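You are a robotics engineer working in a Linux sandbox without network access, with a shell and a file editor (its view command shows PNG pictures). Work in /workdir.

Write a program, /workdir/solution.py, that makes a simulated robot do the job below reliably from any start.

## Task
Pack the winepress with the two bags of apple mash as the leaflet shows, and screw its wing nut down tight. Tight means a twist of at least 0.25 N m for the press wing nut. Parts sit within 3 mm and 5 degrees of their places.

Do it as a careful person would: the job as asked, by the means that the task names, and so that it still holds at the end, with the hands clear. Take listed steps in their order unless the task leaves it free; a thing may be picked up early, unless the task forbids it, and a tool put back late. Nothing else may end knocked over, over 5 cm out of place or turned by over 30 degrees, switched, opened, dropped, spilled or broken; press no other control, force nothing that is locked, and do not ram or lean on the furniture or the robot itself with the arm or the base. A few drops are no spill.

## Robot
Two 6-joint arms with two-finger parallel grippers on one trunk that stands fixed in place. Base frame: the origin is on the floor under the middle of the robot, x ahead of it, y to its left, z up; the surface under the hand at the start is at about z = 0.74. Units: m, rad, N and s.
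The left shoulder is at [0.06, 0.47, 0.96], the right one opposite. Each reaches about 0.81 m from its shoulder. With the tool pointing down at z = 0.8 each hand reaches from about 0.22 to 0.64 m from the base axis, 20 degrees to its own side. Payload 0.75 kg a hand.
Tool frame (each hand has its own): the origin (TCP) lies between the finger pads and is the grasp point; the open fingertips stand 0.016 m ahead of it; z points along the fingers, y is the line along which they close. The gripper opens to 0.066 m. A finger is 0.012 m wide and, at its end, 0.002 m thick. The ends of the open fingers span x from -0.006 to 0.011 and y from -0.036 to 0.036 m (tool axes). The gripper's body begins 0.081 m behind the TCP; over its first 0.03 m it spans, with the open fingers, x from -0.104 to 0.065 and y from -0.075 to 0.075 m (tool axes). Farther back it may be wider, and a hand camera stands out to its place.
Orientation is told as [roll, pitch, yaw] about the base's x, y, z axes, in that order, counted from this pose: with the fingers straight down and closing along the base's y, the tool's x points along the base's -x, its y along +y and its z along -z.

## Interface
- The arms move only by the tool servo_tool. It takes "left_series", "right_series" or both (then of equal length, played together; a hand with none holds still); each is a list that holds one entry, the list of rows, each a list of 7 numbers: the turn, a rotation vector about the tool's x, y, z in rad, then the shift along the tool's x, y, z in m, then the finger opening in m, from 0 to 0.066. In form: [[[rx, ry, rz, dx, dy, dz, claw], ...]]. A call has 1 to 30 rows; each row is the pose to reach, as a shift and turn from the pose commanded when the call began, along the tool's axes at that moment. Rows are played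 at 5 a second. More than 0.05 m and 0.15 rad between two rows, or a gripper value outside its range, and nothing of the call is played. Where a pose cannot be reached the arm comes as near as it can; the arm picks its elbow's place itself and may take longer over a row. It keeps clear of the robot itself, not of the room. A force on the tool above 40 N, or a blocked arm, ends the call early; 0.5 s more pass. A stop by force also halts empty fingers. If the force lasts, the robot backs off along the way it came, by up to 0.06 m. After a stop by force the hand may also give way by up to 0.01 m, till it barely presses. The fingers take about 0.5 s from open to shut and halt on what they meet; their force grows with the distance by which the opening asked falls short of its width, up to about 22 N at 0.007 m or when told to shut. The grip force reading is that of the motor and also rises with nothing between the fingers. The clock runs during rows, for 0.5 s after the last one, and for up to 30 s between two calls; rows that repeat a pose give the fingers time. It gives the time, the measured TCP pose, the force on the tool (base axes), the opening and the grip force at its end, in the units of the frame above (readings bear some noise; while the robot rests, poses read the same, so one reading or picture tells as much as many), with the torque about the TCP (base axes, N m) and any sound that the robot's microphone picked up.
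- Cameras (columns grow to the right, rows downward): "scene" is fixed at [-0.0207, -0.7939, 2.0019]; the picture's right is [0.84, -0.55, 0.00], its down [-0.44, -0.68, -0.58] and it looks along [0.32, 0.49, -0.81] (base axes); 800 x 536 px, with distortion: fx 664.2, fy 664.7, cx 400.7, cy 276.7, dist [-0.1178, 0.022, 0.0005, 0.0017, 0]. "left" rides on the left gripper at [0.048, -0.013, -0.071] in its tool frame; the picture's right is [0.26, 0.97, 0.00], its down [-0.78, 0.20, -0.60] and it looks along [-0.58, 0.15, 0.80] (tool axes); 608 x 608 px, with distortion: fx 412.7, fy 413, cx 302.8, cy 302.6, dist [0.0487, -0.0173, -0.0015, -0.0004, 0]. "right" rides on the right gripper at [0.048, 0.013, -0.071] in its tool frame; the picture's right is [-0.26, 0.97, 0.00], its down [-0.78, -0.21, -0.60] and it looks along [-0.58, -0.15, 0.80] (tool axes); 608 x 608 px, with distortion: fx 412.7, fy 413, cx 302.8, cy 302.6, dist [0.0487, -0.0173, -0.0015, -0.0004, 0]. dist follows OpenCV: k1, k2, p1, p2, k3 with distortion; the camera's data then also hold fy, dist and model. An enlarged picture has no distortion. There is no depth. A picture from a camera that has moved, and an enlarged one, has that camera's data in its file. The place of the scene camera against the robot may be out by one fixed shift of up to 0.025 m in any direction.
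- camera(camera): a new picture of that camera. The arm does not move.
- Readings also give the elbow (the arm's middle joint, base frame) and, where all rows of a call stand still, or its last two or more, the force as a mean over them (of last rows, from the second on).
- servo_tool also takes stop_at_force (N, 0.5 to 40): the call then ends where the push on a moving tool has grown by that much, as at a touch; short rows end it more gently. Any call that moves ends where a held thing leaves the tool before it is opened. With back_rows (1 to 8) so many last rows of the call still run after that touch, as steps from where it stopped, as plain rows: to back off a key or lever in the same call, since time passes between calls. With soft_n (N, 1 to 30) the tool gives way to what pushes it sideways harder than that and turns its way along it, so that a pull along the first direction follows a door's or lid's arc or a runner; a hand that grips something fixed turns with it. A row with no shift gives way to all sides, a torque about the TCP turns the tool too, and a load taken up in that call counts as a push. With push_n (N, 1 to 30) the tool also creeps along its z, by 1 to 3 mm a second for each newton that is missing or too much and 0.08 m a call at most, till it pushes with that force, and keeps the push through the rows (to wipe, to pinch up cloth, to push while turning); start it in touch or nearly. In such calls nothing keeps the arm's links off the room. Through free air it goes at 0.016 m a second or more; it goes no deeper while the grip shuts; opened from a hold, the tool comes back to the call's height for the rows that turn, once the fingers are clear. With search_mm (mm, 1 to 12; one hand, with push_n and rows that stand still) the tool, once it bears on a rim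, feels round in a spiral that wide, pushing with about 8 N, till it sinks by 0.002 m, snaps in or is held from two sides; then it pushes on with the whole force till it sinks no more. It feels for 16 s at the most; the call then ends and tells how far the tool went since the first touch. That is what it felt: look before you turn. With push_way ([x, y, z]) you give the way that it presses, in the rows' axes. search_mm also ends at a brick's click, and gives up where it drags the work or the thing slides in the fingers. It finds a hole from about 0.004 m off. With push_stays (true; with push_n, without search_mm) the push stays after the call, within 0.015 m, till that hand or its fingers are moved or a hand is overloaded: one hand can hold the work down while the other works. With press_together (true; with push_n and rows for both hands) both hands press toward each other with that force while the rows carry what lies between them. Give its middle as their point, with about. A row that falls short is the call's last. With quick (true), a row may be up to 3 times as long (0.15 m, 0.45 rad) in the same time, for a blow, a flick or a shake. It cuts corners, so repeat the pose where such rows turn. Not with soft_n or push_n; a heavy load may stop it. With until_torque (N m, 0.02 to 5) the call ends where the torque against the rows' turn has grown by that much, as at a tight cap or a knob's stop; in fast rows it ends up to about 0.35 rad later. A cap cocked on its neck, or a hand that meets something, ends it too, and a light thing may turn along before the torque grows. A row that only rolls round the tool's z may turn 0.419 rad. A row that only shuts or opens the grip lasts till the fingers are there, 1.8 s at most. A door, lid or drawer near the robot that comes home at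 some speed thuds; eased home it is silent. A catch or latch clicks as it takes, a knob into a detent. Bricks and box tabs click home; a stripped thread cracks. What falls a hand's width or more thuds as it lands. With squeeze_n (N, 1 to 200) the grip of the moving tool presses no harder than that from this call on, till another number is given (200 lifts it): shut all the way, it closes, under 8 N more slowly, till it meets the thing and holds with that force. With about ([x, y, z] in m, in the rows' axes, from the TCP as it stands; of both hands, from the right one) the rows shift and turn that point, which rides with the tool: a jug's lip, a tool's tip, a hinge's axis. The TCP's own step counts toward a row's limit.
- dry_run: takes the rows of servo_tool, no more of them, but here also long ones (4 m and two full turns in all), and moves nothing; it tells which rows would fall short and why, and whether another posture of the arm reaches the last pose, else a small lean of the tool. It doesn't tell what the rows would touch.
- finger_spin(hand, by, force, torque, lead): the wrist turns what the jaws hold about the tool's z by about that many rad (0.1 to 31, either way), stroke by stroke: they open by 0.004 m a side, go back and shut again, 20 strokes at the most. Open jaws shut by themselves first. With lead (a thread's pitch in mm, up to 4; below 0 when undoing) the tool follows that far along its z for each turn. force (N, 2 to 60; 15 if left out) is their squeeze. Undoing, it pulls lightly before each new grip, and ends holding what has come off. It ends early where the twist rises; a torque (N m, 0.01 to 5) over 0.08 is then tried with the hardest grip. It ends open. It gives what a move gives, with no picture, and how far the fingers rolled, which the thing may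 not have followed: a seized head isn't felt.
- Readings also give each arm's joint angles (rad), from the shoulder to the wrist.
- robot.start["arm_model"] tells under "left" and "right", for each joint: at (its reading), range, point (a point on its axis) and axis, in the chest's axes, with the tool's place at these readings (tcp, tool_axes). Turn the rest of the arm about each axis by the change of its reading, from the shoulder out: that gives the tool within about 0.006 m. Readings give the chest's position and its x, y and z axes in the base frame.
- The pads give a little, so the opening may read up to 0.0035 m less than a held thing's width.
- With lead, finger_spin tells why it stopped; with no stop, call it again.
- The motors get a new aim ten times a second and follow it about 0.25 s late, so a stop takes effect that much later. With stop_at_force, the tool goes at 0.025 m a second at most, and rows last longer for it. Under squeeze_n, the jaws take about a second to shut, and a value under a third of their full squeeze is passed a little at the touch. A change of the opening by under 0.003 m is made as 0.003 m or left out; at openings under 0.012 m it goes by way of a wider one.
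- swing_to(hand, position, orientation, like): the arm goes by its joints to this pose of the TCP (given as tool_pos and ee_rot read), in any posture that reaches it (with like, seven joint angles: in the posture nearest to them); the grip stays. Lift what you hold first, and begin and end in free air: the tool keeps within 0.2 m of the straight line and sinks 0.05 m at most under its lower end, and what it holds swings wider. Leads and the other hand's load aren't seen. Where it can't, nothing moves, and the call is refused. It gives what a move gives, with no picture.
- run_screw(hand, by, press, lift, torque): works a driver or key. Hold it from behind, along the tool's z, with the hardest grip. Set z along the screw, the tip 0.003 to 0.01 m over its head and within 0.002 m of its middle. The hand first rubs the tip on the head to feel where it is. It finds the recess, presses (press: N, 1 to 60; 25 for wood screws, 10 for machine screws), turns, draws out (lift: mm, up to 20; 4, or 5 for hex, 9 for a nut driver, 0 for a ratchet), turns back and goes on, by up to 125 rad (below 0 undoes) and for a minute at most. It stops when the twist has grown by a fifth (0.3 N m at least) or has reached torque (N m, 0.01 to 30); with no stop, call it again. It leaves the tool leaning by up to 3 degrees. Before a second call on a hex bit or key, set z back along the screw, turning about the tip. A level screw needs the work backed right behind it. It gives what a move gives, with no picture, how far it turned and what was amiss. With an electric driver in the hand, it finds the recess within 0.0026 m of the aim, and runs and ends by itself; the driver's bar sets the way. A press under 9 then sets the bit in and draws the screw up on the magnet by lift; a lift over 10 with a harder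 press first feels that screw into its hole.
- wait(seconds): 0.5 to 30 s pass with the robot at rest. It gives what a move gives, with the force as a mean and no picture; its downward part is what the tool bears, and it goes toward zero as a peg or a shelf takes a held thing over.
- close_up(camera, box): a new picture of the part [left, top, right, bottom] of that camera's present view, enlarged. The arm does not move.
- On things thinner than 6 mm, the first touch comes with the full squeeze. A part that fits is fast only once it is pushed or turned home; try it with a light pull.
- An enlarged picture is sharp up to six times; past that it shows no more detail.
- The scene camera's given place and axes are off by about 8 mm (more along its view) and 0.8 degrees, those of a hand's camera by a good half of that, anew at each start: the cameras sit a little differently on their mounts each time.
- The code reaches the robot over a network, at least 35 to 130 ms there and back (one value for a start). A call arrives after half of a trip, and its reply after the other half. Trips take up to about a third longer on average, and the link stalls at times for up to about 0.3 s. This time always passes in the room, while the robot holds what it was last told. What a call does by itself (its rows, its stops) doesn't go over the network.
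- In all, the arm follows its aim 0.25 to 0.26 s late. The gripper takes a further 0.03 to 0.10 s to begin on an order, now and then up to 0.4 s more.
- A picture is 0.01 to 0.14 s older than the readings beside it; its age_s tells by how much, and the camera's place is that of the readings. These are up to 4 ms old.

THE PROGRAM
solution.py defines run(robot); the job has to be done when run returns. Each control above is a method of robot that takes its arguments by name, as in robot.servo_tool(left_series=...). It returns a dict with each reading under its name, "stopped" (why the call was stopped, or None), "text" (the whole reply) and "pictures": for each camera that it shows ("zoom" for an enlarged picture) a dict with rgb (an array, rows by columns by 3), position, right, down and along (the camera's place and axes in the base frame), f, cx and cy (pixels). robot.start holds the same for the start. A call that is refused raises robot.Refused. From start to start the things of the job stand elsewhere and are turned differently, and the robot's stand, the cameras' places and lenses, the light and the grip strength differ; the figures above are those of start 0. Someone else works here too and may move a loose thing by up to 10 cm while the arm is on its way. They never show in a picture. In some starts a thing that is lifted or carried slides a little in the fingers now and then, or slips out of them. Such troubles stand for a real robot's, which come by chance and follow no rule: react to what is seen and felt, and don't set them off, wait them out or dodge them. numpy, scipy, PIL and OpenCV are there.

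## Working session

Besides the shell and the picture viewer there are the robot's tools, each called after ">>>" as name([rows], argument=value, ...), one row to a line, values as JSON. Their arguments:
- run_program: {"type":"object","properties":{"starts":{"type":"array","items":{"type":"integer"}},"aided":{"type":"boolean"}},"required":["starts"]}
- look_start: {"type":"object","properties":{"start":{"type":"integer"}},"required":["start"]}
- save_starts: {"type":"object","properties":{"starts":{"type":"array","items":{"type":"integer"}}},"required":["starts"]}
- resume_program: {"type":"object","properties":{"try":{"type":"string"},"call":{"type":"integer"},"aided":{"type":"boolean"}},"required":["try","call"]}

Start 0 reads:
t: 0.0
left_tool_pos: [0.2821, 0.2132, 1.1173]
left_ee_rot: [0.009, 0.009, -0.002]
left_wrist_force: [-0.6, -0.3, -0.4]
left_torque: [0.0, -0.03, 0.0]
left_width: 0.066
left_grasp_force: 0.0
left_joint angles: [0.857, -0.042, 0.0, 1.429, 0.002, 1.768, 0.853]
left_elbow: [0.091, 0.4339, 1.262]
right_tool_pos: [0.2835, -0.0511, 1.0573]
right_ee_rot: [-0.016, 0.009, 0.005]
right_wrist_force: [0.8, -0.2, -0.2]
right_torque: [0.03, -0.01, 0.02]
right_width: 0.066
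right_grasp_force: 0.1
right_joint angles: [1.08, 0.445, 0.0, 0.953, 0.002, 1.761, 1.075]
right_elbow: [0.146, -0.3091, 1.205]
chest position: [0.0003, 0.0001, 0.96]
chest axes: [[1.0, 0.0, 0.0], [0.0, 1.0, 0.0], [0.0, 0.0, 1.0]]
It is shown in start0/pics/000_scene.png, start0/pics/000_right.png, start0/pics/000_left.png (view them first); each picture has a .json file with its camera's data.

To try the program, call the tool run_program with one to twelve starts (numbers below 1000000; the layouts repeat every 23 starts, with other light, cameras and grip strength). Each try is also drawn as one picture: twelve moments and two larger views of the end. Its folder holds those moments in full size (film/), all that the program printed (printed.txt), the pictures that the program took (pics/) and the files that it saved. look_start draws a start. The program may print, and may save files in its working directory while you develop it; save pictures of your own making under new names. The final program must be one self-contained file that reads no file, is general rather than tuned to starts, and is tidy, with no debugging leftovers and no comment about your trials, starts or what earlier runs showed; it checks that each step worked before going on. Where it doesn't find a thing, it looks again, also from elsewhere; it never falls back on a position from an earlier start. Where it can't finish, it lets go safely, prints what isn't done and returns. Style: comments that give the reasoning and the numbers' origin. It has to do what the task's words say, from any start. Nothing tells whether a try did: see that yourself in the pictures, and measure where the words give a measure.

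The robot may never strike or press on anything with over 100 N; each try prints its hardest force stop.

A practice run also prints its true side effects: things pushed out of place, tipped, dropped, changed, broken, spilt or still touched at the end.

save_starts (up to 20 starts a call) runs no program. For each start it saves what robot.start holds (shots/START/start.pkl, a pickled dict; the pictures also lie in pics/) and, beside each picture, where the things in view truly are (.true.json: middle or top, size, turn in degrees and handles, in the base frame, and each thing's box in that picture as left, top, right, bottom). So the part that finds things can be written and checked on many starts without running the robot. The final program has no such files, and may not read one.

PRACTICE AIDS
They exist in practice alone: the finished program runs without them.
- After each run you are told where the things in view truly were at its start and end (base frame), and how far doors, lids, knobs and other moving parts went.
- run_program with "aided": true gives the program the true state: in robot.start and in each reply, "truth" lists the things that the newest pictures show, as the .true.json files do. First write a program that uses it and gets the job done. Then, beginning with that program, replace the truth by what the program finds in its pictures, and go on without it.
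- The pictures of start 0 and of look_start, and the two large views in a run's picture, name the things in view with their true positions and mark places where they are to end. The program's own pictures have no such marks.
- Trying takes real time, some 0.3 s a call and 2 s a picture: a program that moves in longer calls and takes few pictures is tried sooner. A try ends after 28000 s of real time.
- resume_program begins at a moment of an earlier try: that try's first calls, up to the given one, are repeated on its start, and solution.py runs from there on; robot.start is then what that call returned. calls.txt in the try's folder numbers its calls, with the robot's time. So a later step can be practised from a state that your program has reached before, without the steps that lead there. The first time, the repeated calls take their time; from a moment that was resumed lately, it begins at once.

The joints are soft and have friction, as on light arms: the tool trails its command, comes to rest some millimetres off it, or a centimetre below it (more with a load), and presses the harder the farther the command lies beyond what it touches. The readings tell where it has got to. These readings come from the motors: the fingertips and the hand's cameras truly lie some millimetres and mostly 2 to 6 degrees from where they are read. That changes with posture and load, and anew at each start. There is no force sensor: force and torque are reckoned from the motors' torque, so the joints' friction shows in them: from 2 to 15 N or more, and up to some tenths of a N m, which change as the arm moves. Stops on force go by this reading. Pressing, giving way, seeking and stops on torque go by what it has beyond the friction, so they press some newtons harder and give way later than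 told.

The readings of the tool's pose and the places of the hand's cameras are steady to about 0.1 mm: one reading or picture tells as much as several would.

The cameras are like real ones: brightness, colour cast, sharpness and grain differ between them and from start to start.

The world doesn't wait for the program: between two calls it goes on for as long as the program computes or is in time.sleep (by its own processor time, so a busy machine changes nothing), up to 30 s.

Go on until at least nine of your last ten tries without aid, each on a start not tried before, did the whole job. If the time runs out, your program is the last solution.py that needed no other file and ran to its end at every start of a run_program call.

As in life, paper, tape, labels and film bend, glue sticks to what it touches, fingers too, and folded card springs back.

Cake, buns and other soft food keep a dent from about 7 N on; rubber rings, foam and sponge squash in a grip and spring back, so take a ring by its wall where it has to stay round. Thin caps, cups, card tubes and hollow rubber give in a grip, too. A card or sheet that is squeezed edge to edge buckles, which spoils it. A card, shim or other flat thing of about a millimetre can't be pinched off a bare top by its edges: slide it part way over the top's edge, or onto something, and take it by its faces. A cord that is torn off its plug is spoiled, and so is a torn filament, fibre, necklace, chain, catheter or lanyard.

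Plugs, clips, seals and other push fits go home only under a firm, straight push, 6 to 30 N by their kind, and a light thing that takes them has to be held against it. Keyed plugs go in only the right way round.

```bash
cd /workdir; ls -laR . | head -50; cat start0/pics/*.json; nproc; free -g; python3 -V; pip list 2>/dev/null
```

```text
.:
total 16
drwxr-xr-x  4 agent agent 4096 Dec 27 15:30 .
drwxr-xr-x 22 root  root  4096 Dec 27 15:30 ..
drwxr-xr-x  2 agent agent 4096 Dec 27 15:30 pics
drwxr-xr-x  3 agent agent 4096 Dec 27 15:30 start0

./pics:
total 8
drwxr-xr-x 2 agent agent 4096 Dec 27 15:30 .
drwxr-xr-x 4 agent agent 4096 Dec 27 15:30 ..

./start0:
total 12
drwxr-xr-x 3 agent agent 4096 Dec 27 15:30 .
drwxr-xr-x 4 agent agent 4096 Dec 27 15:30 ..
drwxr-xr-x 2 agent agent 4096 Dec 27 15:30 pics

./start0/pics:
total 1800
drwxr-xr-x 2 agent agent   4096 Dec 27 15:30 .
drwxr-xr-x 3 agent agent   4096 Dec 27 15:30 ..
-rw-r--r-- 1 agent agent    278 Jan  1  1970 000_left.json
-rw-r--r-- 1 agent agent 535887 Jan  1  1970 000_left.png
-rw-r--r-- 1 agent agent    279 Jan  1  1970 000_right.json
-rw-r--r-- 1 agent agent 579034 Jan  1  1970 000_right.png
-rw-r--r-- 1 agent agent    277 Jan  1  1970 000_scene.json
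-rw-r--r-- 1 agent agent 704029 Jan  1  1970 000_scene.png
{"position": [0.2359, 0.1997, 1.1881], "right": [-0.2531, 0.9674, 0.0099], "down": [0.7808, 0.1983, 0.5926], "along": [0.5712, 0.1577, -0.8054], "f": 412.7, "cx": 302.8, "cy": 302.6, "fy": 413.0, "dist": [0.0487, -0.0173, -0.0015, -0.0004, 0], "model": "radial", "age_s": 0.036}{"position": [0.236, -0.0386, 1.1301], "right": [0.2521, 0.9675, -0.0177], "down": [0.7808, -0.1926, 0.5944], "along": [0.5716, -0.1636, -0.8041], "f": 412.7, "cx": 302.8, "cy": 302.6, "fy": 413.0, "dist": [0.0487, -0.0173, -0.0015, -0.0004, 0], "model": "radial", "age_s": 0.03}{"position": [-0.0207, -0.7939, 2.0019], "right": [0.8379, -0.5457, 0.0], "down": [-0.4434, -0.6807, -0.5831], "along": [0.3182, 0.4886, -0.8124], "f": 664.2, "cx": 400.7, "cy": 276.7, "fy": 664.7, "dist": [-0.1178, 0.022, 0.0005, 0.0017, 0], "model": "radial", "age_s": 0.101}2
               total        used        free      shared  buff/cache   available
Mem:               3           0           3           0           0           3
Swap:              0           0           0
Python 3.13.15
```

View /workdir/start0/pics/000_scene.png

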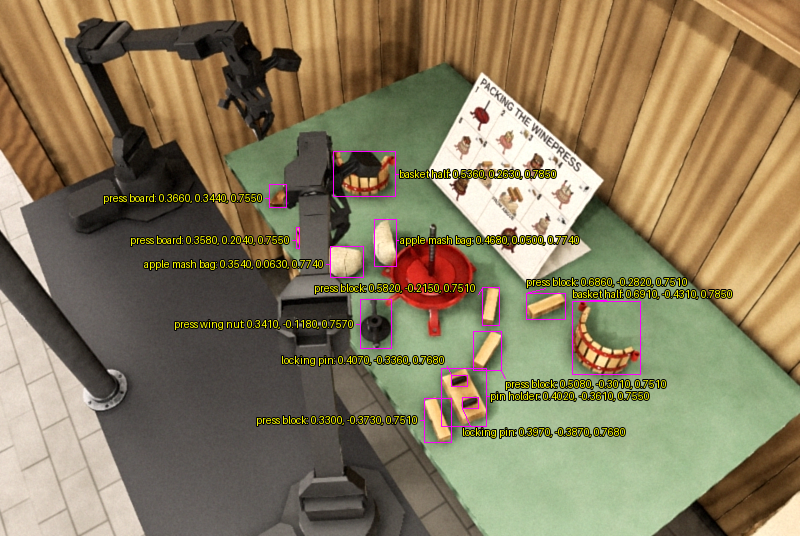

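View /workdir/start0/pics/000_right.png

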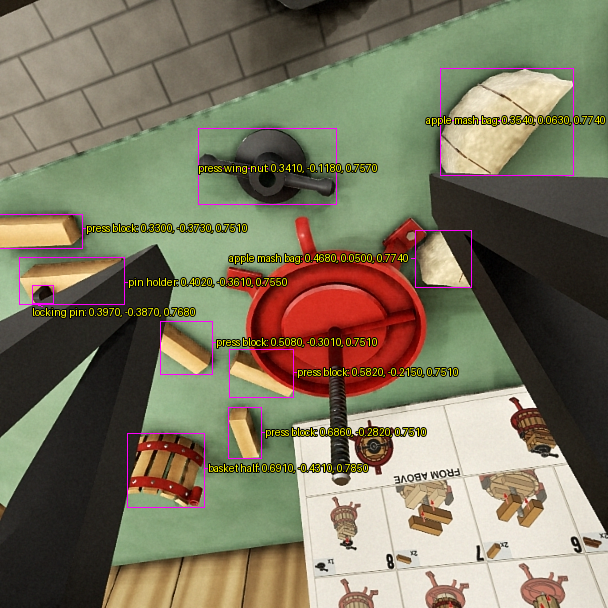

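View /workdir/start0/pics/000_left.png

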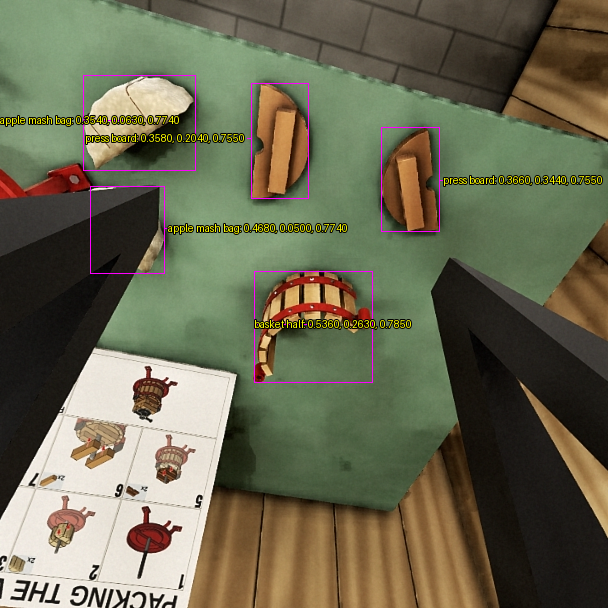

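>>> save_starts(starts=[0,1,2,3,4,5,6,7,8,9,10,11,12,13,14,15,16,17,18,19])

```text
shots/0: start.pkl, pics/000_scene.true.json, pics/000_right.true.json, pics/000_left.true.json
shots/1: start.pkl, pics/000_scene.true.json, pics/000_right.true.json, pics/000_left.true.json
shots/2: start.pkl, pics/000_scene.true.json, pics/000_right.true.json, pics/000_left.true.json
shots/3: start.pkl, pics/000_scene.true.json, pics/000_right.true.json, pics/000_left.true.json
shots/4: start.pkl, pics/000_scene.true.json, pics/000_right.true.json, pics/000_left.true.json
shots/5: start.pkl, pics/000_scene.true.json, pics/000_right.true.json, pics/000_left.true.json
shots/6: start.pkl, pics/000_scene.true.json, pics/000_right.true.json, pics/000_left.true.json
shots/7: start.pkl, pics/000_scene.true.json, pics/000_right.true.json, pics/000_left.true.json
shots/8: start.pkl, pics/000_scene.true.json, pics/000_right.true.json, pics/000_left.true.json
shots/9: start.pkl, pics/000_scene.true.json, pics/000_right.true.json, pics/000_left.true.json
shots/10: start.pkl, pics/000_scene.true.json, pics/000_right.true.json, pics/000_left.true.json
shots/11: start.pkl, pics/000_scene.true.json, pics/000_right.true.json, pics/000_left.true.json
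shots/12: start.pkl, pics/000_scene.true.json, pics/000_right.true.json, pics/000_left.true.json
shots/13: start.pkl, pics/000_scene.true.json, pics/000_right.true.json, pics/000_left.true.json
shots/14: start.pkl, pics/000_scene.true.json, pics/000_right.true.json, pics/000_left.true.json
shots/15: start.pkl, pics/000_scene.true.json, pics/000_right.true.json, pics/000_left.true.json
shots/16: start.pkl, pics/000_scene.true.json, pics/000_right.true.json, pics/000_left.true.json
shots/17: start.pkl, pics/000_scene.true.json, pics/000_right.true.json, pics/000_left.true.json
shots/18: start.pkl, pics/000_scene.true.json, pics/000_right.true.json, pics/000_left.true.json
shots/19: start.pkl, pics/000_scene.true.json, pics/000_right.true.json, pics/000_left.true.json
```

```bash
cd /workdir; ls -R shots | head -30; cat shots/0/pics/*scene.true.json; python3 -c "
import numpy, scipy, cv2, PIL; print(numpy.__version__, scipy.__version__, cv2.__version__, PIL.__version__)"; python3 -c "import matplotlib" ; python3 -c "import torch"; python3 -c "import sklearn"; python3 -c "import numba"; which gcc g++ cc
```

```text
shots:
0
1
10
11
12
13
14
15
16
17
18
19
2
3
4
5
6
7
8
9

shots/0:
pics
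start.pkl

shots/0/pics:
000_left.json
000_left.png
000_left.true.json
{"time_s": 0.0, "things": [{"name": "apple mash bag", "centre": [0.354, 0.063, 0.774], "size": [0.105, 0.044, 0.068], "yaw": 133.0, "tilt": 0, "foot_top_z": [0.74, 0.808], "box": [330, 246, 363, 277]}, {"name": "basket half", "centre": [0.536, 0.263, 0.785], "size": [0.165, 0.064, 0.09], "yaw": 139.0, "tilt": 0, "foot_top_z": [0.74, 0.83], "box": [333, 151, 395, 196]}, {"name": "locking pin", "centre": [0.407, -0.336, 0.768], "size": [0.008, 0.032, 0.044], "yaw": -101.0, "tilt": 0, "foot_top_z": [0.746, 0.79], "box": [451, 375, 467, 386]}, {"name": "press board", "centre": [0.366, 0.344, 0.755], "size": [0.11, 0.053, 0.03], "yaw": -150.0, "tilt": 0, "foot_top_z": [0.74, 0.77], "box": [269, 184, 286, 207]}, {"name": "press block", "centre": [0.33, -0.373, 0.751], "size": [0.085, 0.024, 0.022], "yaw": -104.0, "tilt": 0, "foot_top_z": [0.74, 0.762], "box": [424, 398, 451, 442]}, {"name": "press block", "centre": [0.508, -0.301, 0.751], "size": [0.085, 0.024, 0.022], "yaw": -154.0, "tilt": 0, "foot_top_z": [0.74, 0.762], "box": [473, 331, 501, 370]}, {"name": "apple mash bag", "centre": [0.468, 0.05, 0.774], "size": [0.105, 0.044, 0.068], "yaw": 68.0, "tilt": 0, "foot_top_z": [0.74, 0.808], "box": [374, 219, 396, 266]}, {"name": "basket half", "centre": [0.691, -0.431, 0.785], "size": [0.165, 0.064, 0.09], "yaw": 94.0, "tilt": 0, "foot_top_z": [0.74, 0.83], "box": [572, 301, 640, 374]}, {"name": "locking pin", "centre": [0.397, -0.387, 0.768], "size": [0.008, 0.032, 0.044], "yaw": -101.0, "tilt": 0, "foot_top_z": [0.746, 0.79], "box": [462, 397, 478, 408]}, {"name": "press board", "centre": [0.358, 0.204, 0.755], "size": [0.11, 0.053, 0.03], "yaw": 5.0, "tilt": 0, "foot_top_z": [0.74, 0.77], "box": [296,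 227, 299, 248]}, {"name": "press block", "centre": [0.582, -0.215, 0.751], "size": [0.085, 0.024, 0.022], "yaw": -136.0, "tilt": 0, "foot_top_z": [0.74, 0.762], "box": [482, 287, 499, 325]}, {"name": "press block", "centre": [0.686, -0.282, 0.751], "size": [0.085, 0.024, 0.022], "yaw": 172.0, "tilt": 0, "foot_top_z": [0.74, 0.762], "box": [526, 293, 565, 319]}, {"name": "press wing nut", "centre": [0.341, -0.118, 0.757], "size": [0.122, 0.065, 0.034], "yaw": -118.0, "tilt": 0, "foot_top_z": [0.74, 0.774], "box": [360, 299, 391, 348]}, {"name": "pin holder", "centre": [0.402, -0.361, 0.755], "size": [0.1, 0.052, 0.03], "yaw": -101.0, "tilt": 0, "foot_top_z": [0.74, 0.77], "box": [441, 368, 486, 426]}]}2.3.5 1.16.1 4.12.0 12.3.0Traceback (most recent call last):
  File "<string>", line 1, in <module>
    import matplotlib
ModuleNotFoundError: No module named 'matplotlib'
Traceback (most recent call last):
  File "<string>", line 1, in <module>
    import torch
ModuleNotFoundError: No module named 'torch'
Traceback (most recent call last):
  File "<string>", line 1, in <module>
    import sklearn
ModuleNotFoundError: No module named 'sklearn'
Traceback (most recent call last):
  File "<string>", line 1, in <module>
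    import numba
ModuleNotFoundError: No module named 'numba'
which: no gcc in (/usr/local/sbin:/usr/local/bin:/usr/sbin:/usr/bin:/sbin:/bin)
which: no g++ in (/usr/local/sbin:/usr/local/bin:/usr/sbin:/usr/bin:/sbin:/bin)
which: no cc in (/usr/local/sbin:/usr/local/bin:/usr/sbin:/usr/bin:/sbin:/bin)
```

```bash
cd /workdir; python3 -c "
import pickle, pprint
s=pickle.load(open('shots/0/start.pkl','rb'))
for k,v in s.items():
    if k=='pictures':
        for c,p in v.items(): print(c,{a:(b if a!='rgb' else b.shape) for a,b in p.items()})
    else: print(k, repr(v))
"
cat shots/0/pics/000_right.true.json
cat > /tmp/mont.py <<'E'
import sys, cv2, numpy as np
out=sys.argv[1]; cols=int(sys.argv[2]); sc=float(sys.argv[3]); fs=sys.argv[4:]
ims=[cv2.imread(f) for f in fs]
ims=[cv2.resize(i,None,fx=sc,fy=sc,interpolation=cv2.INTER_AREA if sc<1 else cv2.INTER_CUBIC) for i in ims]
h=max(i.shape[0] for i in ims); w=max(i.shape[1] for i in ims)
rows=(len(ims)+cols-1)//cols
M=np.zeros((rows*h,cols*w,3),np.uint8)
for k,i in enumerate(ims):
    M[(k//cols)*h:(k//cols)*h+i.shape[0],(k%cols)*w:(k%cols)*w+i.shape[1]]=i
    cv2.putText(M,fs[k][-28:],((k%cols)*w+3,(k//cols)*h+14),0,0.45,(0,255,255),1)
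cv2.imwrite(out,M)
E
mkdir -p tools v; cp /tmp/mont.py tools/; python3 tools/mont.py v/a.png 3 0.8 shots/{1..9}/pics/000_scene.png;  python3 tools/mont.py v/b.png 3 0.8 shots/{10..18}/pics/000_scene.png
```

```text
stopped None
text 't: 0.0\nleft_tool_pos: [0.2821, 0.2132, 1.1173]\nleft_ee_rot: [0.009, 0.009, -0.002]\nleft_wrist_force: [-0.6, -0.3, -0.4]\nleft_torque: [0.0, -0.03, 0.0]\nleft_width: 0.066\nleft_grasp_force: 0.0\nleft_joint angles: [0.857, -0.042, 0.0, 1.429, 0.002, 1.768, 0.853]\nleft_elbow: [0.091, 0.4339, 1.262]\nright_tool_pos: [0.2835, -0.0511, 1.0573]\nright_ee_rot: [-0.016, 0.009, 0.005]\nright_wrist_force: [0.8, -0.2, -0.2]\nright_torque: [0.03, -0.01, 0.02]\nright_width: 0.066\nright_grasp_force: 0.1\nright_joint angles: [1.08, 0.445, 0.0, 0.953, 0.002, 1.761, 1.075]\nright_elbow: [0.146, -0.3091, 1.205]\nchest position: [0.0003, 0.0001, 0.96]\nchest axes: [[1.0, 0.0, 0.0], [0.0, 1.0, 0.0], [0.0, 0.0, 1.0]]'
t 0.0
left_tool_pos [0.2821, 0.2132, 1.1173]
left_ee_rot [0.009, 0.009, -0.002]
left_wrist_force [-0.6, -0.3, -0.4]
left_torque [0.0, -0.03, 0.0]
left_width 0.066
left_grasp_force 0.0
left_joint angles [0.857, -0.042, 0.0, 1.429, 0.002, 1.768, 0.853]
left_elbow [0.091, 0.4339, 1.262]
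right_tool_pos [0.2835, -0.0511, 1.0573]
right_ee_rot [-0.016, 0.009, 0.005]
right_wrist_force [0.8, -0.2, -0.2]
right_torque [0.03, -0.01, 0.02]
right_width 0.066
right_grasp_force 0.1
right_joint angles [1.08, 0.445, 0.0, 0.953, 0.002, 1.761, 1.075]
right_elbow [0.146, -0.3091, 1.205]
chest position [0.0003, 0.0001, 0.96]
chest axes [[1.0, 0.0, 0.0], [0.0, 1.0, 0.0], [0.0, 0.0, 1.0]]
scene {'position': array([-0.0207, -0.7939,  2.0019]), 'right': array([ 0.8379, -0.5457,  0.    ]), 'down': array([-0.4434, -0.6807, -0.5831]), 'along': array([ 0.3182,  0.4886, -0.8124]), 'f': 664.2, 'cx': 400.7, 'cy': 276.7, 'fy': 664.7, 'dist': array([-0.1178,  0.022 ,  0.0005,  0.0017,  0.    ]), 'model': 'radial', 'age_s': 0.101, 'rgb': (536, 800, 3)}
right {'position': array([ 0.236 , -0.0386,  1.1301]), 'right': array([ 0.2521,  0.9675, -0.0177]), 'down': array([ 0.7808, -0.1926,  0.5944]), 'along': array([ 0.5716, -0.1636, -0.8041]), 'f': 412.7, 'cx': 302.8, 'cy': 302.6, 'fy': 413.0, 'dist': array([ 0.0487, -0.0173, -0.0015, -0.0004,  0.    ]), 'model': 'radial', 'age_s': 0.03, 'rgb': (608, 608, 3)}
left {'position': array([0.2359, 0.1997, 1.1881]), 'right': array([-0.2531,  0.9674,  0.0099]), 'down': array([0.7808, 0.1983, 0.5926]), 'along': array([ 0.5712,  0.1577, -0.8054]), 'f': 412.7, 'cx': 302.8, 'cy': 302.6, 'fy': 413.0, 'dist': array([ 0.0487, -0.0173, -0.0015, -0.0004,  0.    ]), 'model': 'radial', 'age_s': 0.036, 'rgb': (608, 608, 3)}
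arm_model {'left': {'at': [0.85713, -0.04102, 0.0, 1.42873, 0.00122, 1.76732, 0.85399], 'range': [[-3.05433, 3.05433], [-1.81514, 1.22173], [0.0, 0.0], [0.03491, 3.10669], [-3.05433, 3.05433], [-1.8326, 2.19911], [-3.05433, 3.05433]], 'point': [[0.06, 0.47, -0.0481], [0.06, 0.47, 0.0], [0.06, 0.47, 0.0], [0.0909, 0.4343, 0.3022], [0.2196, 0.2857, 0.3386], [0.284, 0.2113, 0.3568], [0.283, 0.2123, 0.2521]], 'axis': [[0.0, 0.0, -1.0], [0.756, 0.6546, 0.0], [0.0, 0.0, 0.0], [0.756, 0.6546, 0.0], [-0.6437, 0.7433, -0.1821], [0.7561, 0.6544, -0.0012], [0.0097, -0.0093, 0.9999]], 'slides': [False, False, False, False, False, False, False], 'tcp': [0.2821, 0.2132, 0.1571], 'tool_axes': [[-1.0, 0.0026, 0.0089], [0.0026, 1.0, 0.0093], [-0.0089, 0.0093, -0.9999]]}, 'right': {'at': [1.08053, 0.44488, 0.0, 0.9526, 0.00105, 1.76156, 1.07547], 'range': [[-3.05433, 3.05433], [-1.81514, 1.22173], [0.0, 0.0], [0.03491, 3.10669], [-3.05433, 3.05433], [-1.8326, 2.19911], [-3.05433, 3.05433]], 'point': [[0.06, -0.47, -0.048], [0.06, -0.47, 0.0], [0.06, -0.47, 0.0], [0.1461, -0.3087, 0.2452], [0.2389, -0.1349, 0.2796], [0.2853, -0.048, 0.2968], [0.2843, -0.0495, 0.1921]], 'axis': [[0.0, 0.0, 1.0], [-0.8822, 0.4709, 0.0], [0.0, 0.0, 0.0], [-0.8822, 0.4709, 0.0], [0.4638, 0.869, 0.1723], [-0.8823, 0.4707, 0.0011], [-0.0092, -0.015, -0.9998]], 'slides': [False, False, False, False, False, False, False], 'tcp': [0.2835, -0.051, 0.0971], 'tool_axes': [[-1.0, -0.0045, 0.0085], [-0.0046, 0.9999, -0.015], [-0.0085, -0.015, -0.9999]]}}
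{"time_s": 0.0, "things": [{"name": "apple mash bag", "centre": [0.354, 0.063, 0.774], "size": [0.105, 0.044, 0.068], "yaw": 133.0, "tilt": 0, "foot_top_z": [0.74, 0.808], "box": [440, 68, 573, 175]}, {"name": "basket half", "centre": [0.536, 0.263, 0.785], "size": [0.165, 0.064, 0.09], "yaw": 139.0, "tilt": 0, "foot_top_z": [0.74, 0.83]}, {"name": "locking pin", "centre": [0.407, -0.336, 0.768], "size": [0.008, 0.032, 0.044], "yaw": -101.0, "tilt": 0, "foot_top_z": [0.746, 0.79]}, {"name": "press board", "centre": [0.366, 0.344, 0.755], "size": [0.11, 0.053, 0.03], "yaw": -150.0, "tilt": 0, "foot_top_z": [0.74, 0.77]}, {"name": "press block", "centre": [0.33, -0.373, 0.751], "size": [0.085, 0.024, 0.022], "yaw": -104.0, "tilt": 0, "foot_top_z": [0.74, 0.762], "box": [-6, 214, 82, 248]}, {"name": "press block", "centre": [0.508, -0.301, 0.751], "size": [0.085, 0.024, 0.022], "yaw": -154.0, "tilt": 0, "foot_top_z": [0.74, 0.762], "box": [160, 321, 212, 374]}, {"name": "apple mash bag", "centre": [0.468, 0.05, 0.774], "size": [0.105, 0.044, 0.068], "yaw": 68.0, "tilt": 0, "foot_top_z": [0.74, 0.808], "box": [415, 230, 471, 287]}, {"name": "basket half", "centre": [0.691, -0.431, 0.785], "size": [0.165, 0.064, 0.09], "yaw": 94.0, "tilt": 0, "foot_top_z": [0.74, 0.83], "box": [127, 433, 204, 507]}, {"name": "locking pin", "centre": [0.397, -0.387, 0.768], "size": [0.008, 0.032, 0.044], "yaw": -101.0, "tilt": 0, "foot_top_z": [0.746, 0.79], "box": [32, 285, 53, 303]}, {"name": "press board", "centre": [0.358, 0.204, 0.755], "size": [0.11, 0.053, 0.03], "yaw": 5.0, "tilt": 0, "foot_top_z": [0.74, 0.77]}, {"name": "press block", "centre": [0.582, -0.215, 0.751], "size": [0.085, 0.024, 0.022], "yaw": -136.0, "tilt": 0, "foot_top_z": [0.74, 0.762], "box": [229, 349, 293, 397]}, {"name":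 "press block", "centre": [0.686, -0.282, 0.751], "size": [0.085, 0.024, 0.022], "yaw": 172.0, "tilt": 0, "foot_top_z": [0.74, 0.762], "box": [228, 407, 261, 458]}, {"name": "press wing nut", "centre": [0.341, -0.118, 0.757], "size": [0.122, 0.065, 0.034], "yaw": -118.0, "tilt": 0, "foot_top_z": [0.74, 0.774], "box": [198, 128, 336, 204]}, {"name": "pin holder", "centre": [0.402, -0.361, 0.755], "size": [0.1, 0.052, 0.03], "yaw": -101.0, "tilt": 0, "foot_top_z": [0.74, 0.77], "box": [19, 257, 124, 304]}]}
```

View /workdir/v/a.png

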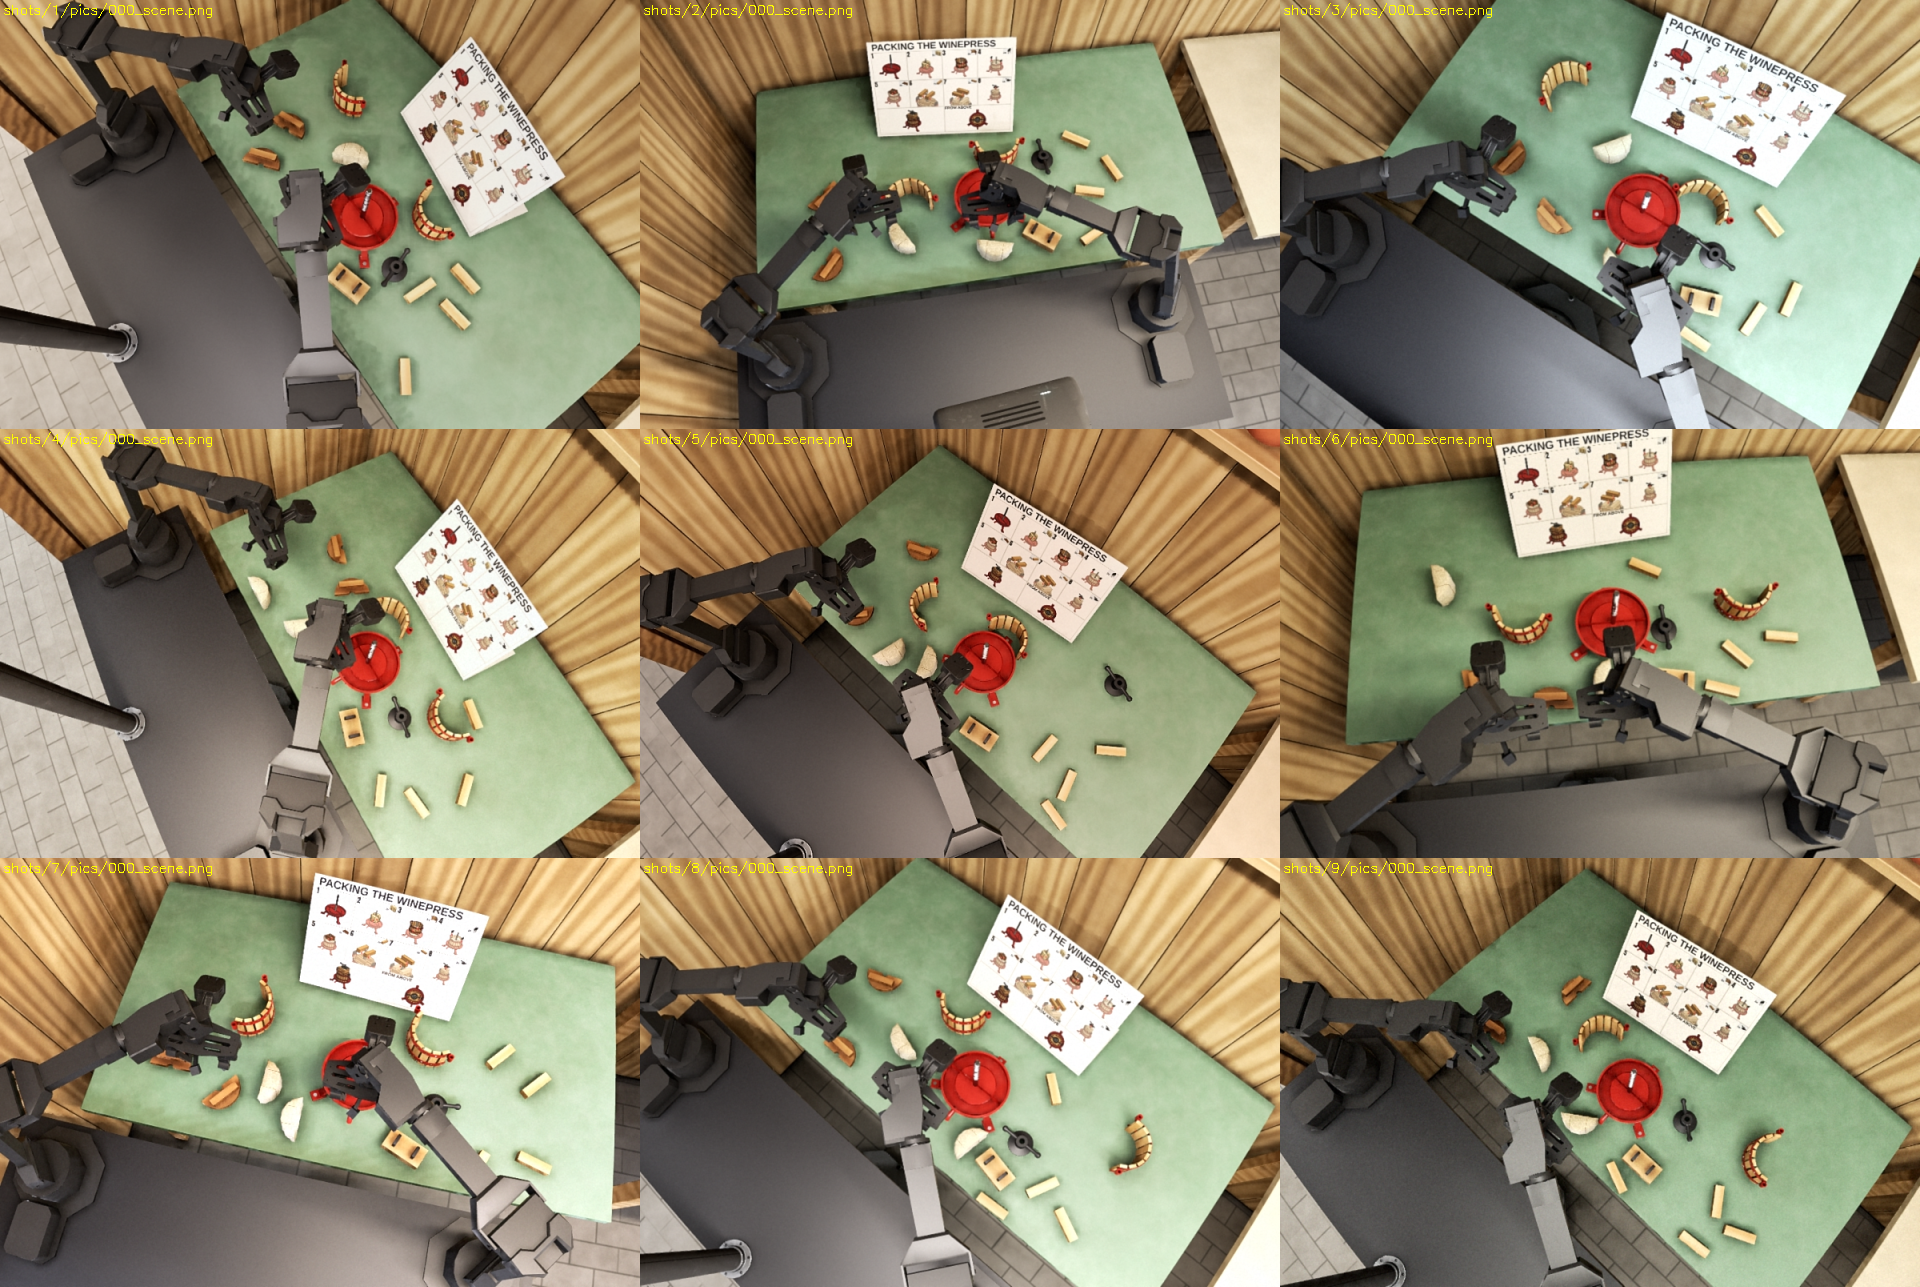

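View /workdir/v/b.png

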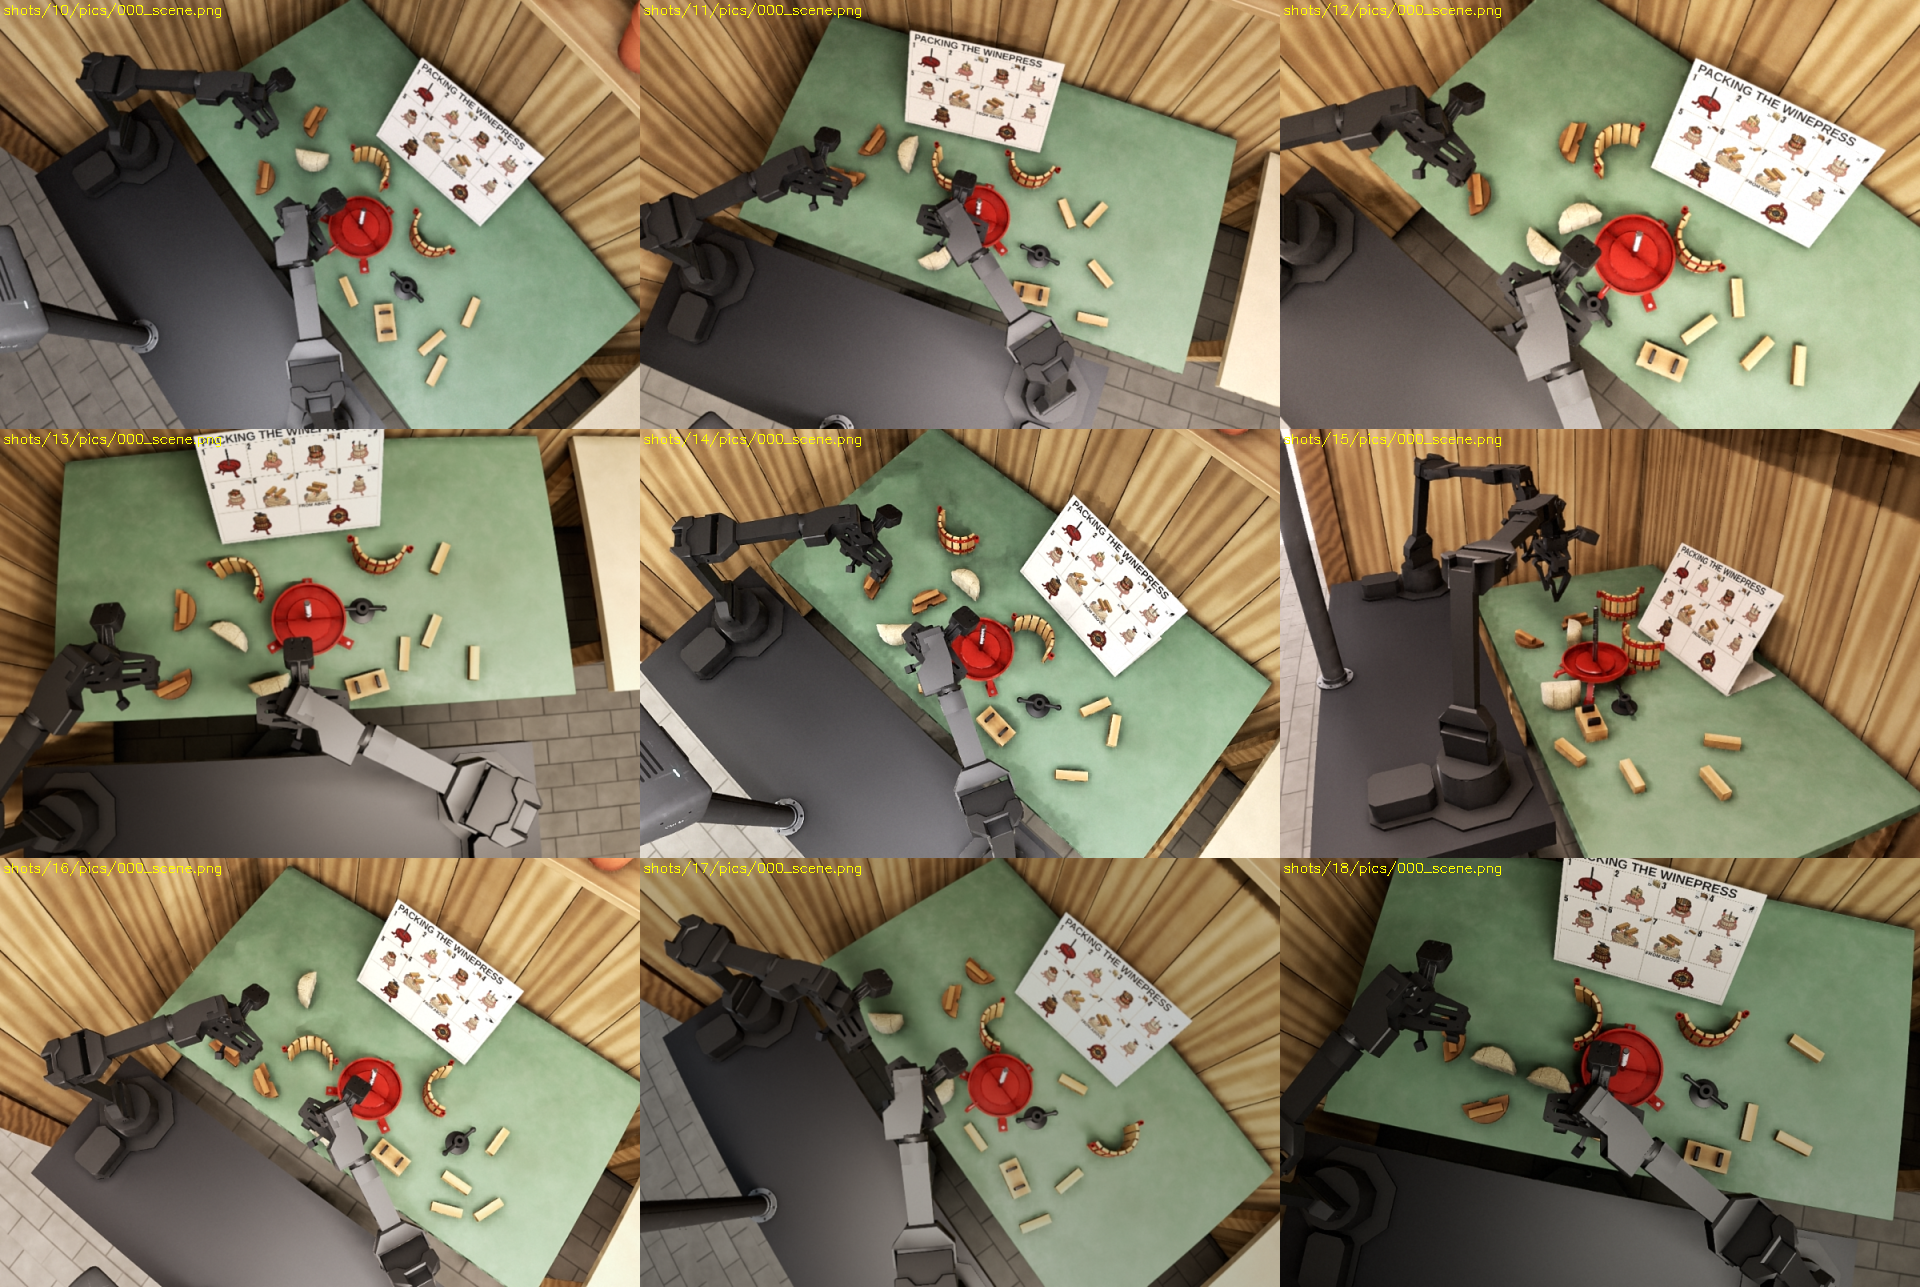

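```bash
cd /workdir; cat > solution.py <<'E'
import numpy as np
def run(robot):
    print(robot.start.get('truth'))
    for box in ([180,30,380,165],[280,30,480,165],[280,90,480,180]):
        r=robot.close_up(camera='scene',box=box)
    print(r['text']); print({k:v for k,v in r['pictures']['zoom'].items() if k!='rgb'}, r['pictures']['zoom']['rgb'].shape)
    for box in ([280,40,380,107],[370,40,470,107],[280,85,380,152],[370,85,470,152],[300,120,400,180],[380,120,480,180]):
        r=robot.close_up(camera='scene',box=box)
E
python3 - <<'E'
import json,glob,numpy as np
from collections import defaultdict
D=defaultdict(list)
for s in range(20):
    seen={}
    for c in ('scene','left','right'):
        for t in json.load(open(f'/workdir/shots/{s}/pics/000_{c}.true.json'))['things']:
            seen[(t['name'],tuple(t['centre']))]=t
    for t in seen.values(): D[t['name']].append(t)
for n,l in D.items():
    c=np.array([t['centre'] for t in l]); print(n,len(l),c.min(0),c.max(0),{tuple(t['size']) for t in l}, set(k for t in l for k in t))
E
```

```text
apple mash bag 40 [ 0.287 -0.225  0.774] [0.713 0.339 0.774] {(0.105, 0.044, 0.068)} {'size', 'tilt', 'foot_top_z', 'box', 'centre', 'yaw', 'name'}
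basket half 40 [ 0.498 -0.568  0.785] [0.721 0.295 0.785] {(0.165, 0.064, 0.09)} {'size', 'tilt', 'foot_top_z', 'box', 'centre', 'yaw', 'name'}
locking pin 40 [ 0.294 -0.387  0.768] [ 0.434 -0.1    0.768] {(0.008, 0.032, 0.044)} {'size', 'tilt', 'foot_top_z', 'box', 'centre', 'yaw', 'name'}
press board 40 [0.305 0.067 0.755] [0.686 0.416 0.755] {(0.11, 0.053, 0.03)} {'size', 'tilt', 'foot_top_z', 'box', 'centre', 'yaw', 'name'}
press block 80 [ 0.288 -0.614  0.751] [ 0.716 -0.016  0.751] {(0.085, 0.024, 0.022)} {'size', 'tilt', 'foot_top_z', 'box', 'centre', 'yaw', 'name'}
press wing nut 20 [ 0.341 -0.354  0.757] [ 0.729 -0.099  0.757] {(0.122, 0.065, 0.034)} {'size', 'tilt', 'foot_top_z', 'box', 'centre', 'yaw', 'name'}
pin holder 20 [ 0.296 -0.361  0.755] [ 0.434 -0.125  0.755] {(0.1, 0.052, 0.03)} {'size', 'tilt', 'foot_top_z', 'box', 'centre', 'yaw', 'name'}
```

>>> run_program(starts=[2], aided=true)

```text
start 2: the program ran to its end; ended at 1 s after 9 calls; force stops 0; side effects: none; picture: runs/002_start2/film.png
truly, at the start (base frame, m): apple mash bag middle [0.369, 0.16, 0.774], turned 29.0 degrees; basket half middle [0.498, 0.112, 0.785], turned -101.0 degrees; locking pin middle [0.343, -0.222, 0.768], turned -129.0 degrees; press board middle [0.326, 0.361, 0.755], turned 140.0 degrees; press block middle [0.509, -0.498, 0.751], turned 20.0 degrees; press block middle [0.444, -0.412, 0.751], turned -107.0 degrees; apple mash bag middle [0.296, -0.098, 0.774], turned 75.0 degrees; basket half middle [0.585, -0.157, 0.785], turned 86.0 degrees; locking pin middle [0.31, -0.262, 0.768], turned -129.0 degrees; press board middle [0.538, 0.361, 0.755], turned 130.0 degrees; press block middle [0.309, -0.393, 0.751], turned -65.0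 degrees; press block middle [0.621, -0.412, 0.751], turned 55.0 degrees; press wing nut middle [0.573, -0.297, 0.757], turned -176.0 degrees; pin holder middle [0.327, -0.242, 0.755], turned -129.0 degrees
truly, at the end (base frame, m): apple mash bag middle [0.369, 0.16, 0.774], turned 29.0 degrees; basket half middle [0.498, 0.112, 0.785], turned -101.0 degrees; locking pin middle [0.343, -0.222, 0.768], turned -129.0 degrees; press board middle [0.326, 0.361, 0.755], turned 140.0 degrees; press block middle [0.509, -0.498, 0.751], turned 20.0 degrees; press block middle [0.444, -0.412, 0.751], turned -107.0 degrees; apple mash bag middle [0.296, -0.098, 0.774], turned 75.0 degrees; basket half middle [0.585, -0.157, 0.785], turned 86.0 degrees; locking pin middle [0.31, -0.262, 0.768], turned -129.0 degrees; press board middle [0.538, 0.361, 0.755], turned 130.0 degrees; press block middle [0.309, -0.393, 0.751], turned -65.0 degrees; press block middle [0.621, -0.412, 0.751], turned 55.0 degrees; press wing nut middle [0.573, -0.297, 0.757], turned -176.0 degrees; pin holder middle [0.327, -0.242, 0.755], turned -129.0 degrees
[{'name': 'apple mash bag', 'centre': [0.369, 0.16, 0.774], 'size': [0.105, 0.044, 0.068], 'yaw': 29.0, 'tilt': 0, 'foot_top_z': [0.74, 0.808]}, {'name': 'basket half', 'centre': [0.498, 0.112, 0.785], 'size': [0.165, 0.064, 0.09], 'yaw': -101.0, 'tilt': 0, 'foot_top_z': [0.74, 0.83]}, {'name': 'locking pin', 'centre': [0.343, -0.222, 0.768], 'size': [0.008, 0.032, 0.044], 'yaw': -129.0, 'tilt': 0, 'foot_top_z': [0.746, 0.79]}, {'name': 'press board', 'centre': [0.326, 0.361, 0.755], 'size': [0.11, 0.053, 0.03], 'yaw': 140.0, 'tilt': 0, 'foot_top_z': [0.74, 0.77]}, {'name': 'press block', 'centre': [0.509, -0.498, 0.751], 'size': [0.085, 0.024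, 0.022], 'yaw': 20.0, 'tilt': 0, 'foot_top_z': [0.74, 0.762]}, {'name': 'press block', 'centre': [0.444, -0.412, 0.751], 'size': [0.085, 0.024, 0.022], 'yaw': -107.0, 'tilt': 0, 'foot_top_z': [0.74, 0.762]}, {'name': 'apple mash bag', 'centre': [0.296, -0.098, 0.774], 'size': [0.105, 0.044, 0.068], 'yaw': 75.0, 'tilt': 0, 'foot_top_z': [0.74, 0.808]}, {'name': 'basket half', 'centre': [0.585, -0.157, 0.785], 'size': [0.165, 0.064, 0.09], 'yaw': 86.0, 'tilt': 0, 'foot_top_z': [0.74, 0.83]}, {'name': 'locking pin', 'centre': [0.31, -0.262, 0.768], 'size': [0.008, 0.032, 0.044], 'yaw': -129.0, 'tilt': 0, 'foot_top_z': [0.746, 0.79]}, {'name': 'press board', 'centre': [0.538, 0.361, 0.755], 'size': [0.11, 0.053, 0.03], 'yaw': 130.0, 'tilt': 0, 'foot_top_z': [0.74, 0.77]}, {'name': 'press block', 'centre': [0.309, -0.393, 0.751], 'size': [0.085, 0.024, 0.022], 'yaw': -65.0, 'tilt': 0, 'foot_top_z': [0.74, 0.762]}, {'name': 'press block', 'centre': [0.621, -0.412, 0.751], 'size': [0.085, 0.024, 0.022], 'yaw': 55.0, 'tilt': 0, 'foot_top_z': [0.74, 0.762]}, {'name': 'press wing nut', 'centre': [0.573, -0.297, 0.757], 'size': [0.122, 0.065, 0.034], 'yaw': -176.0, 'tilt': 0, 'foot_top_z': [0.74, 0.774]}, {'name': 'pin holder', 'centre': [0.327, -0.242, 0.755], 'size': [0.1, 0.052, 0.03], 'yaw': -129.0, 'tilt': 0, 'foot_top_z': [0.74, 0.77]}]
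3.95 times; it has an f, cx and cy of its own
{'position': array([-0.1329,  0.0784,  2.1742]), 'right': array([-0.1571, -0.9876,  0.    ]), 'down': array([-0.9204,  0.1464, -0.3625]), 'along': array([ 0.358 , -0.0569, -0.932 ]), 'f': 2621.9, 'cx': 483.7, 'cy': 833.6, 'age_s': 0.066} (538, 800, 3)
```

```bash
cd /workdir; ls -R runs/002_start2; cat runs/002_start2/calls.txt
```

```text
runs/002_start2:
calls.txt
film
film.png
pics
printed.txt
solution.py

runs/002_start2/film:
00_0s.png
01_0s.png
02_0s.png
03_0s.png
04_0s.png
05_0s.png
06_1s.png
07_1s.png
08_1s.png
09_1s.png
10_1s.png
11_1s.png

runs/002_start2/pics:
000_left.json
000_left.png
000_right.json
000_right.png
000_scene.json
000_scene.png
001_zoom.json
001_zoom.png
002_zoom.json
002_zoom.png
003_zoom.json
003_zoom.png
004_zoom.json
004_zoom.png
005_zoom.json
005_zoom.png
006_zoom.json
006_zoom.png
007_zoom.json
007_zoom.png
008_zoom.json
008_zoom.png
009_zoom.json
009_zoom.png
1 0.1 s close_up
2 0.2 s close_up
3 0.3 s close_up
4 0.4 s close_up
5 0.5 s close_up
6 0.6 s close_up
7 0.7 s close_up
8 0.8 s close_up
9 0.9 s close_up
```

View /workdir/runs/002_start2/film.png

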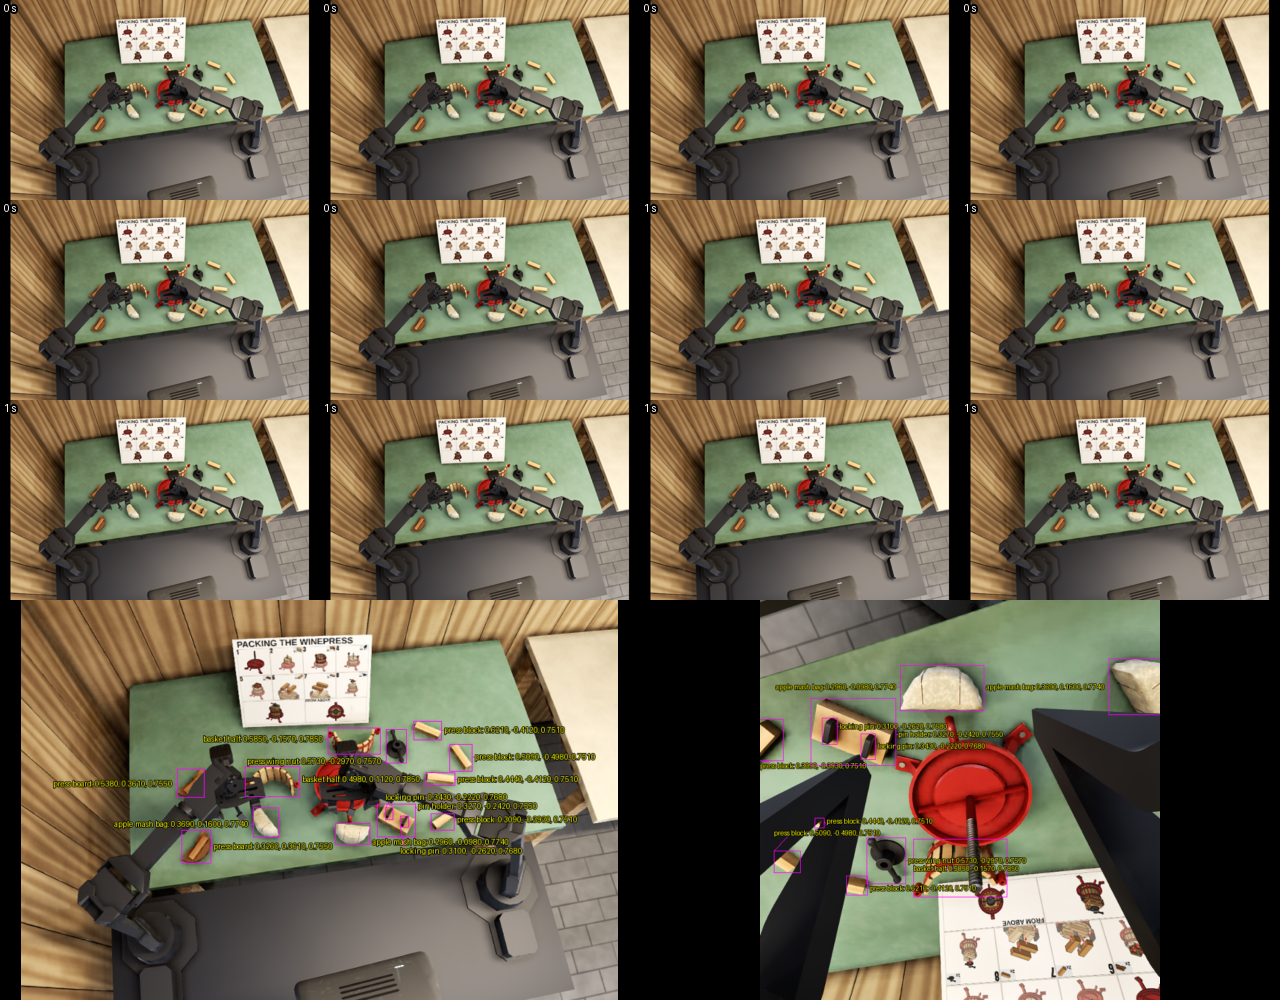

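```bash
cd /workdir; python3 tools/mont.py v/a.png 2 1 runs/002_start2/pics/00{4,5,6,7,8,9}_zoom.png
```

```text
(no output)
```

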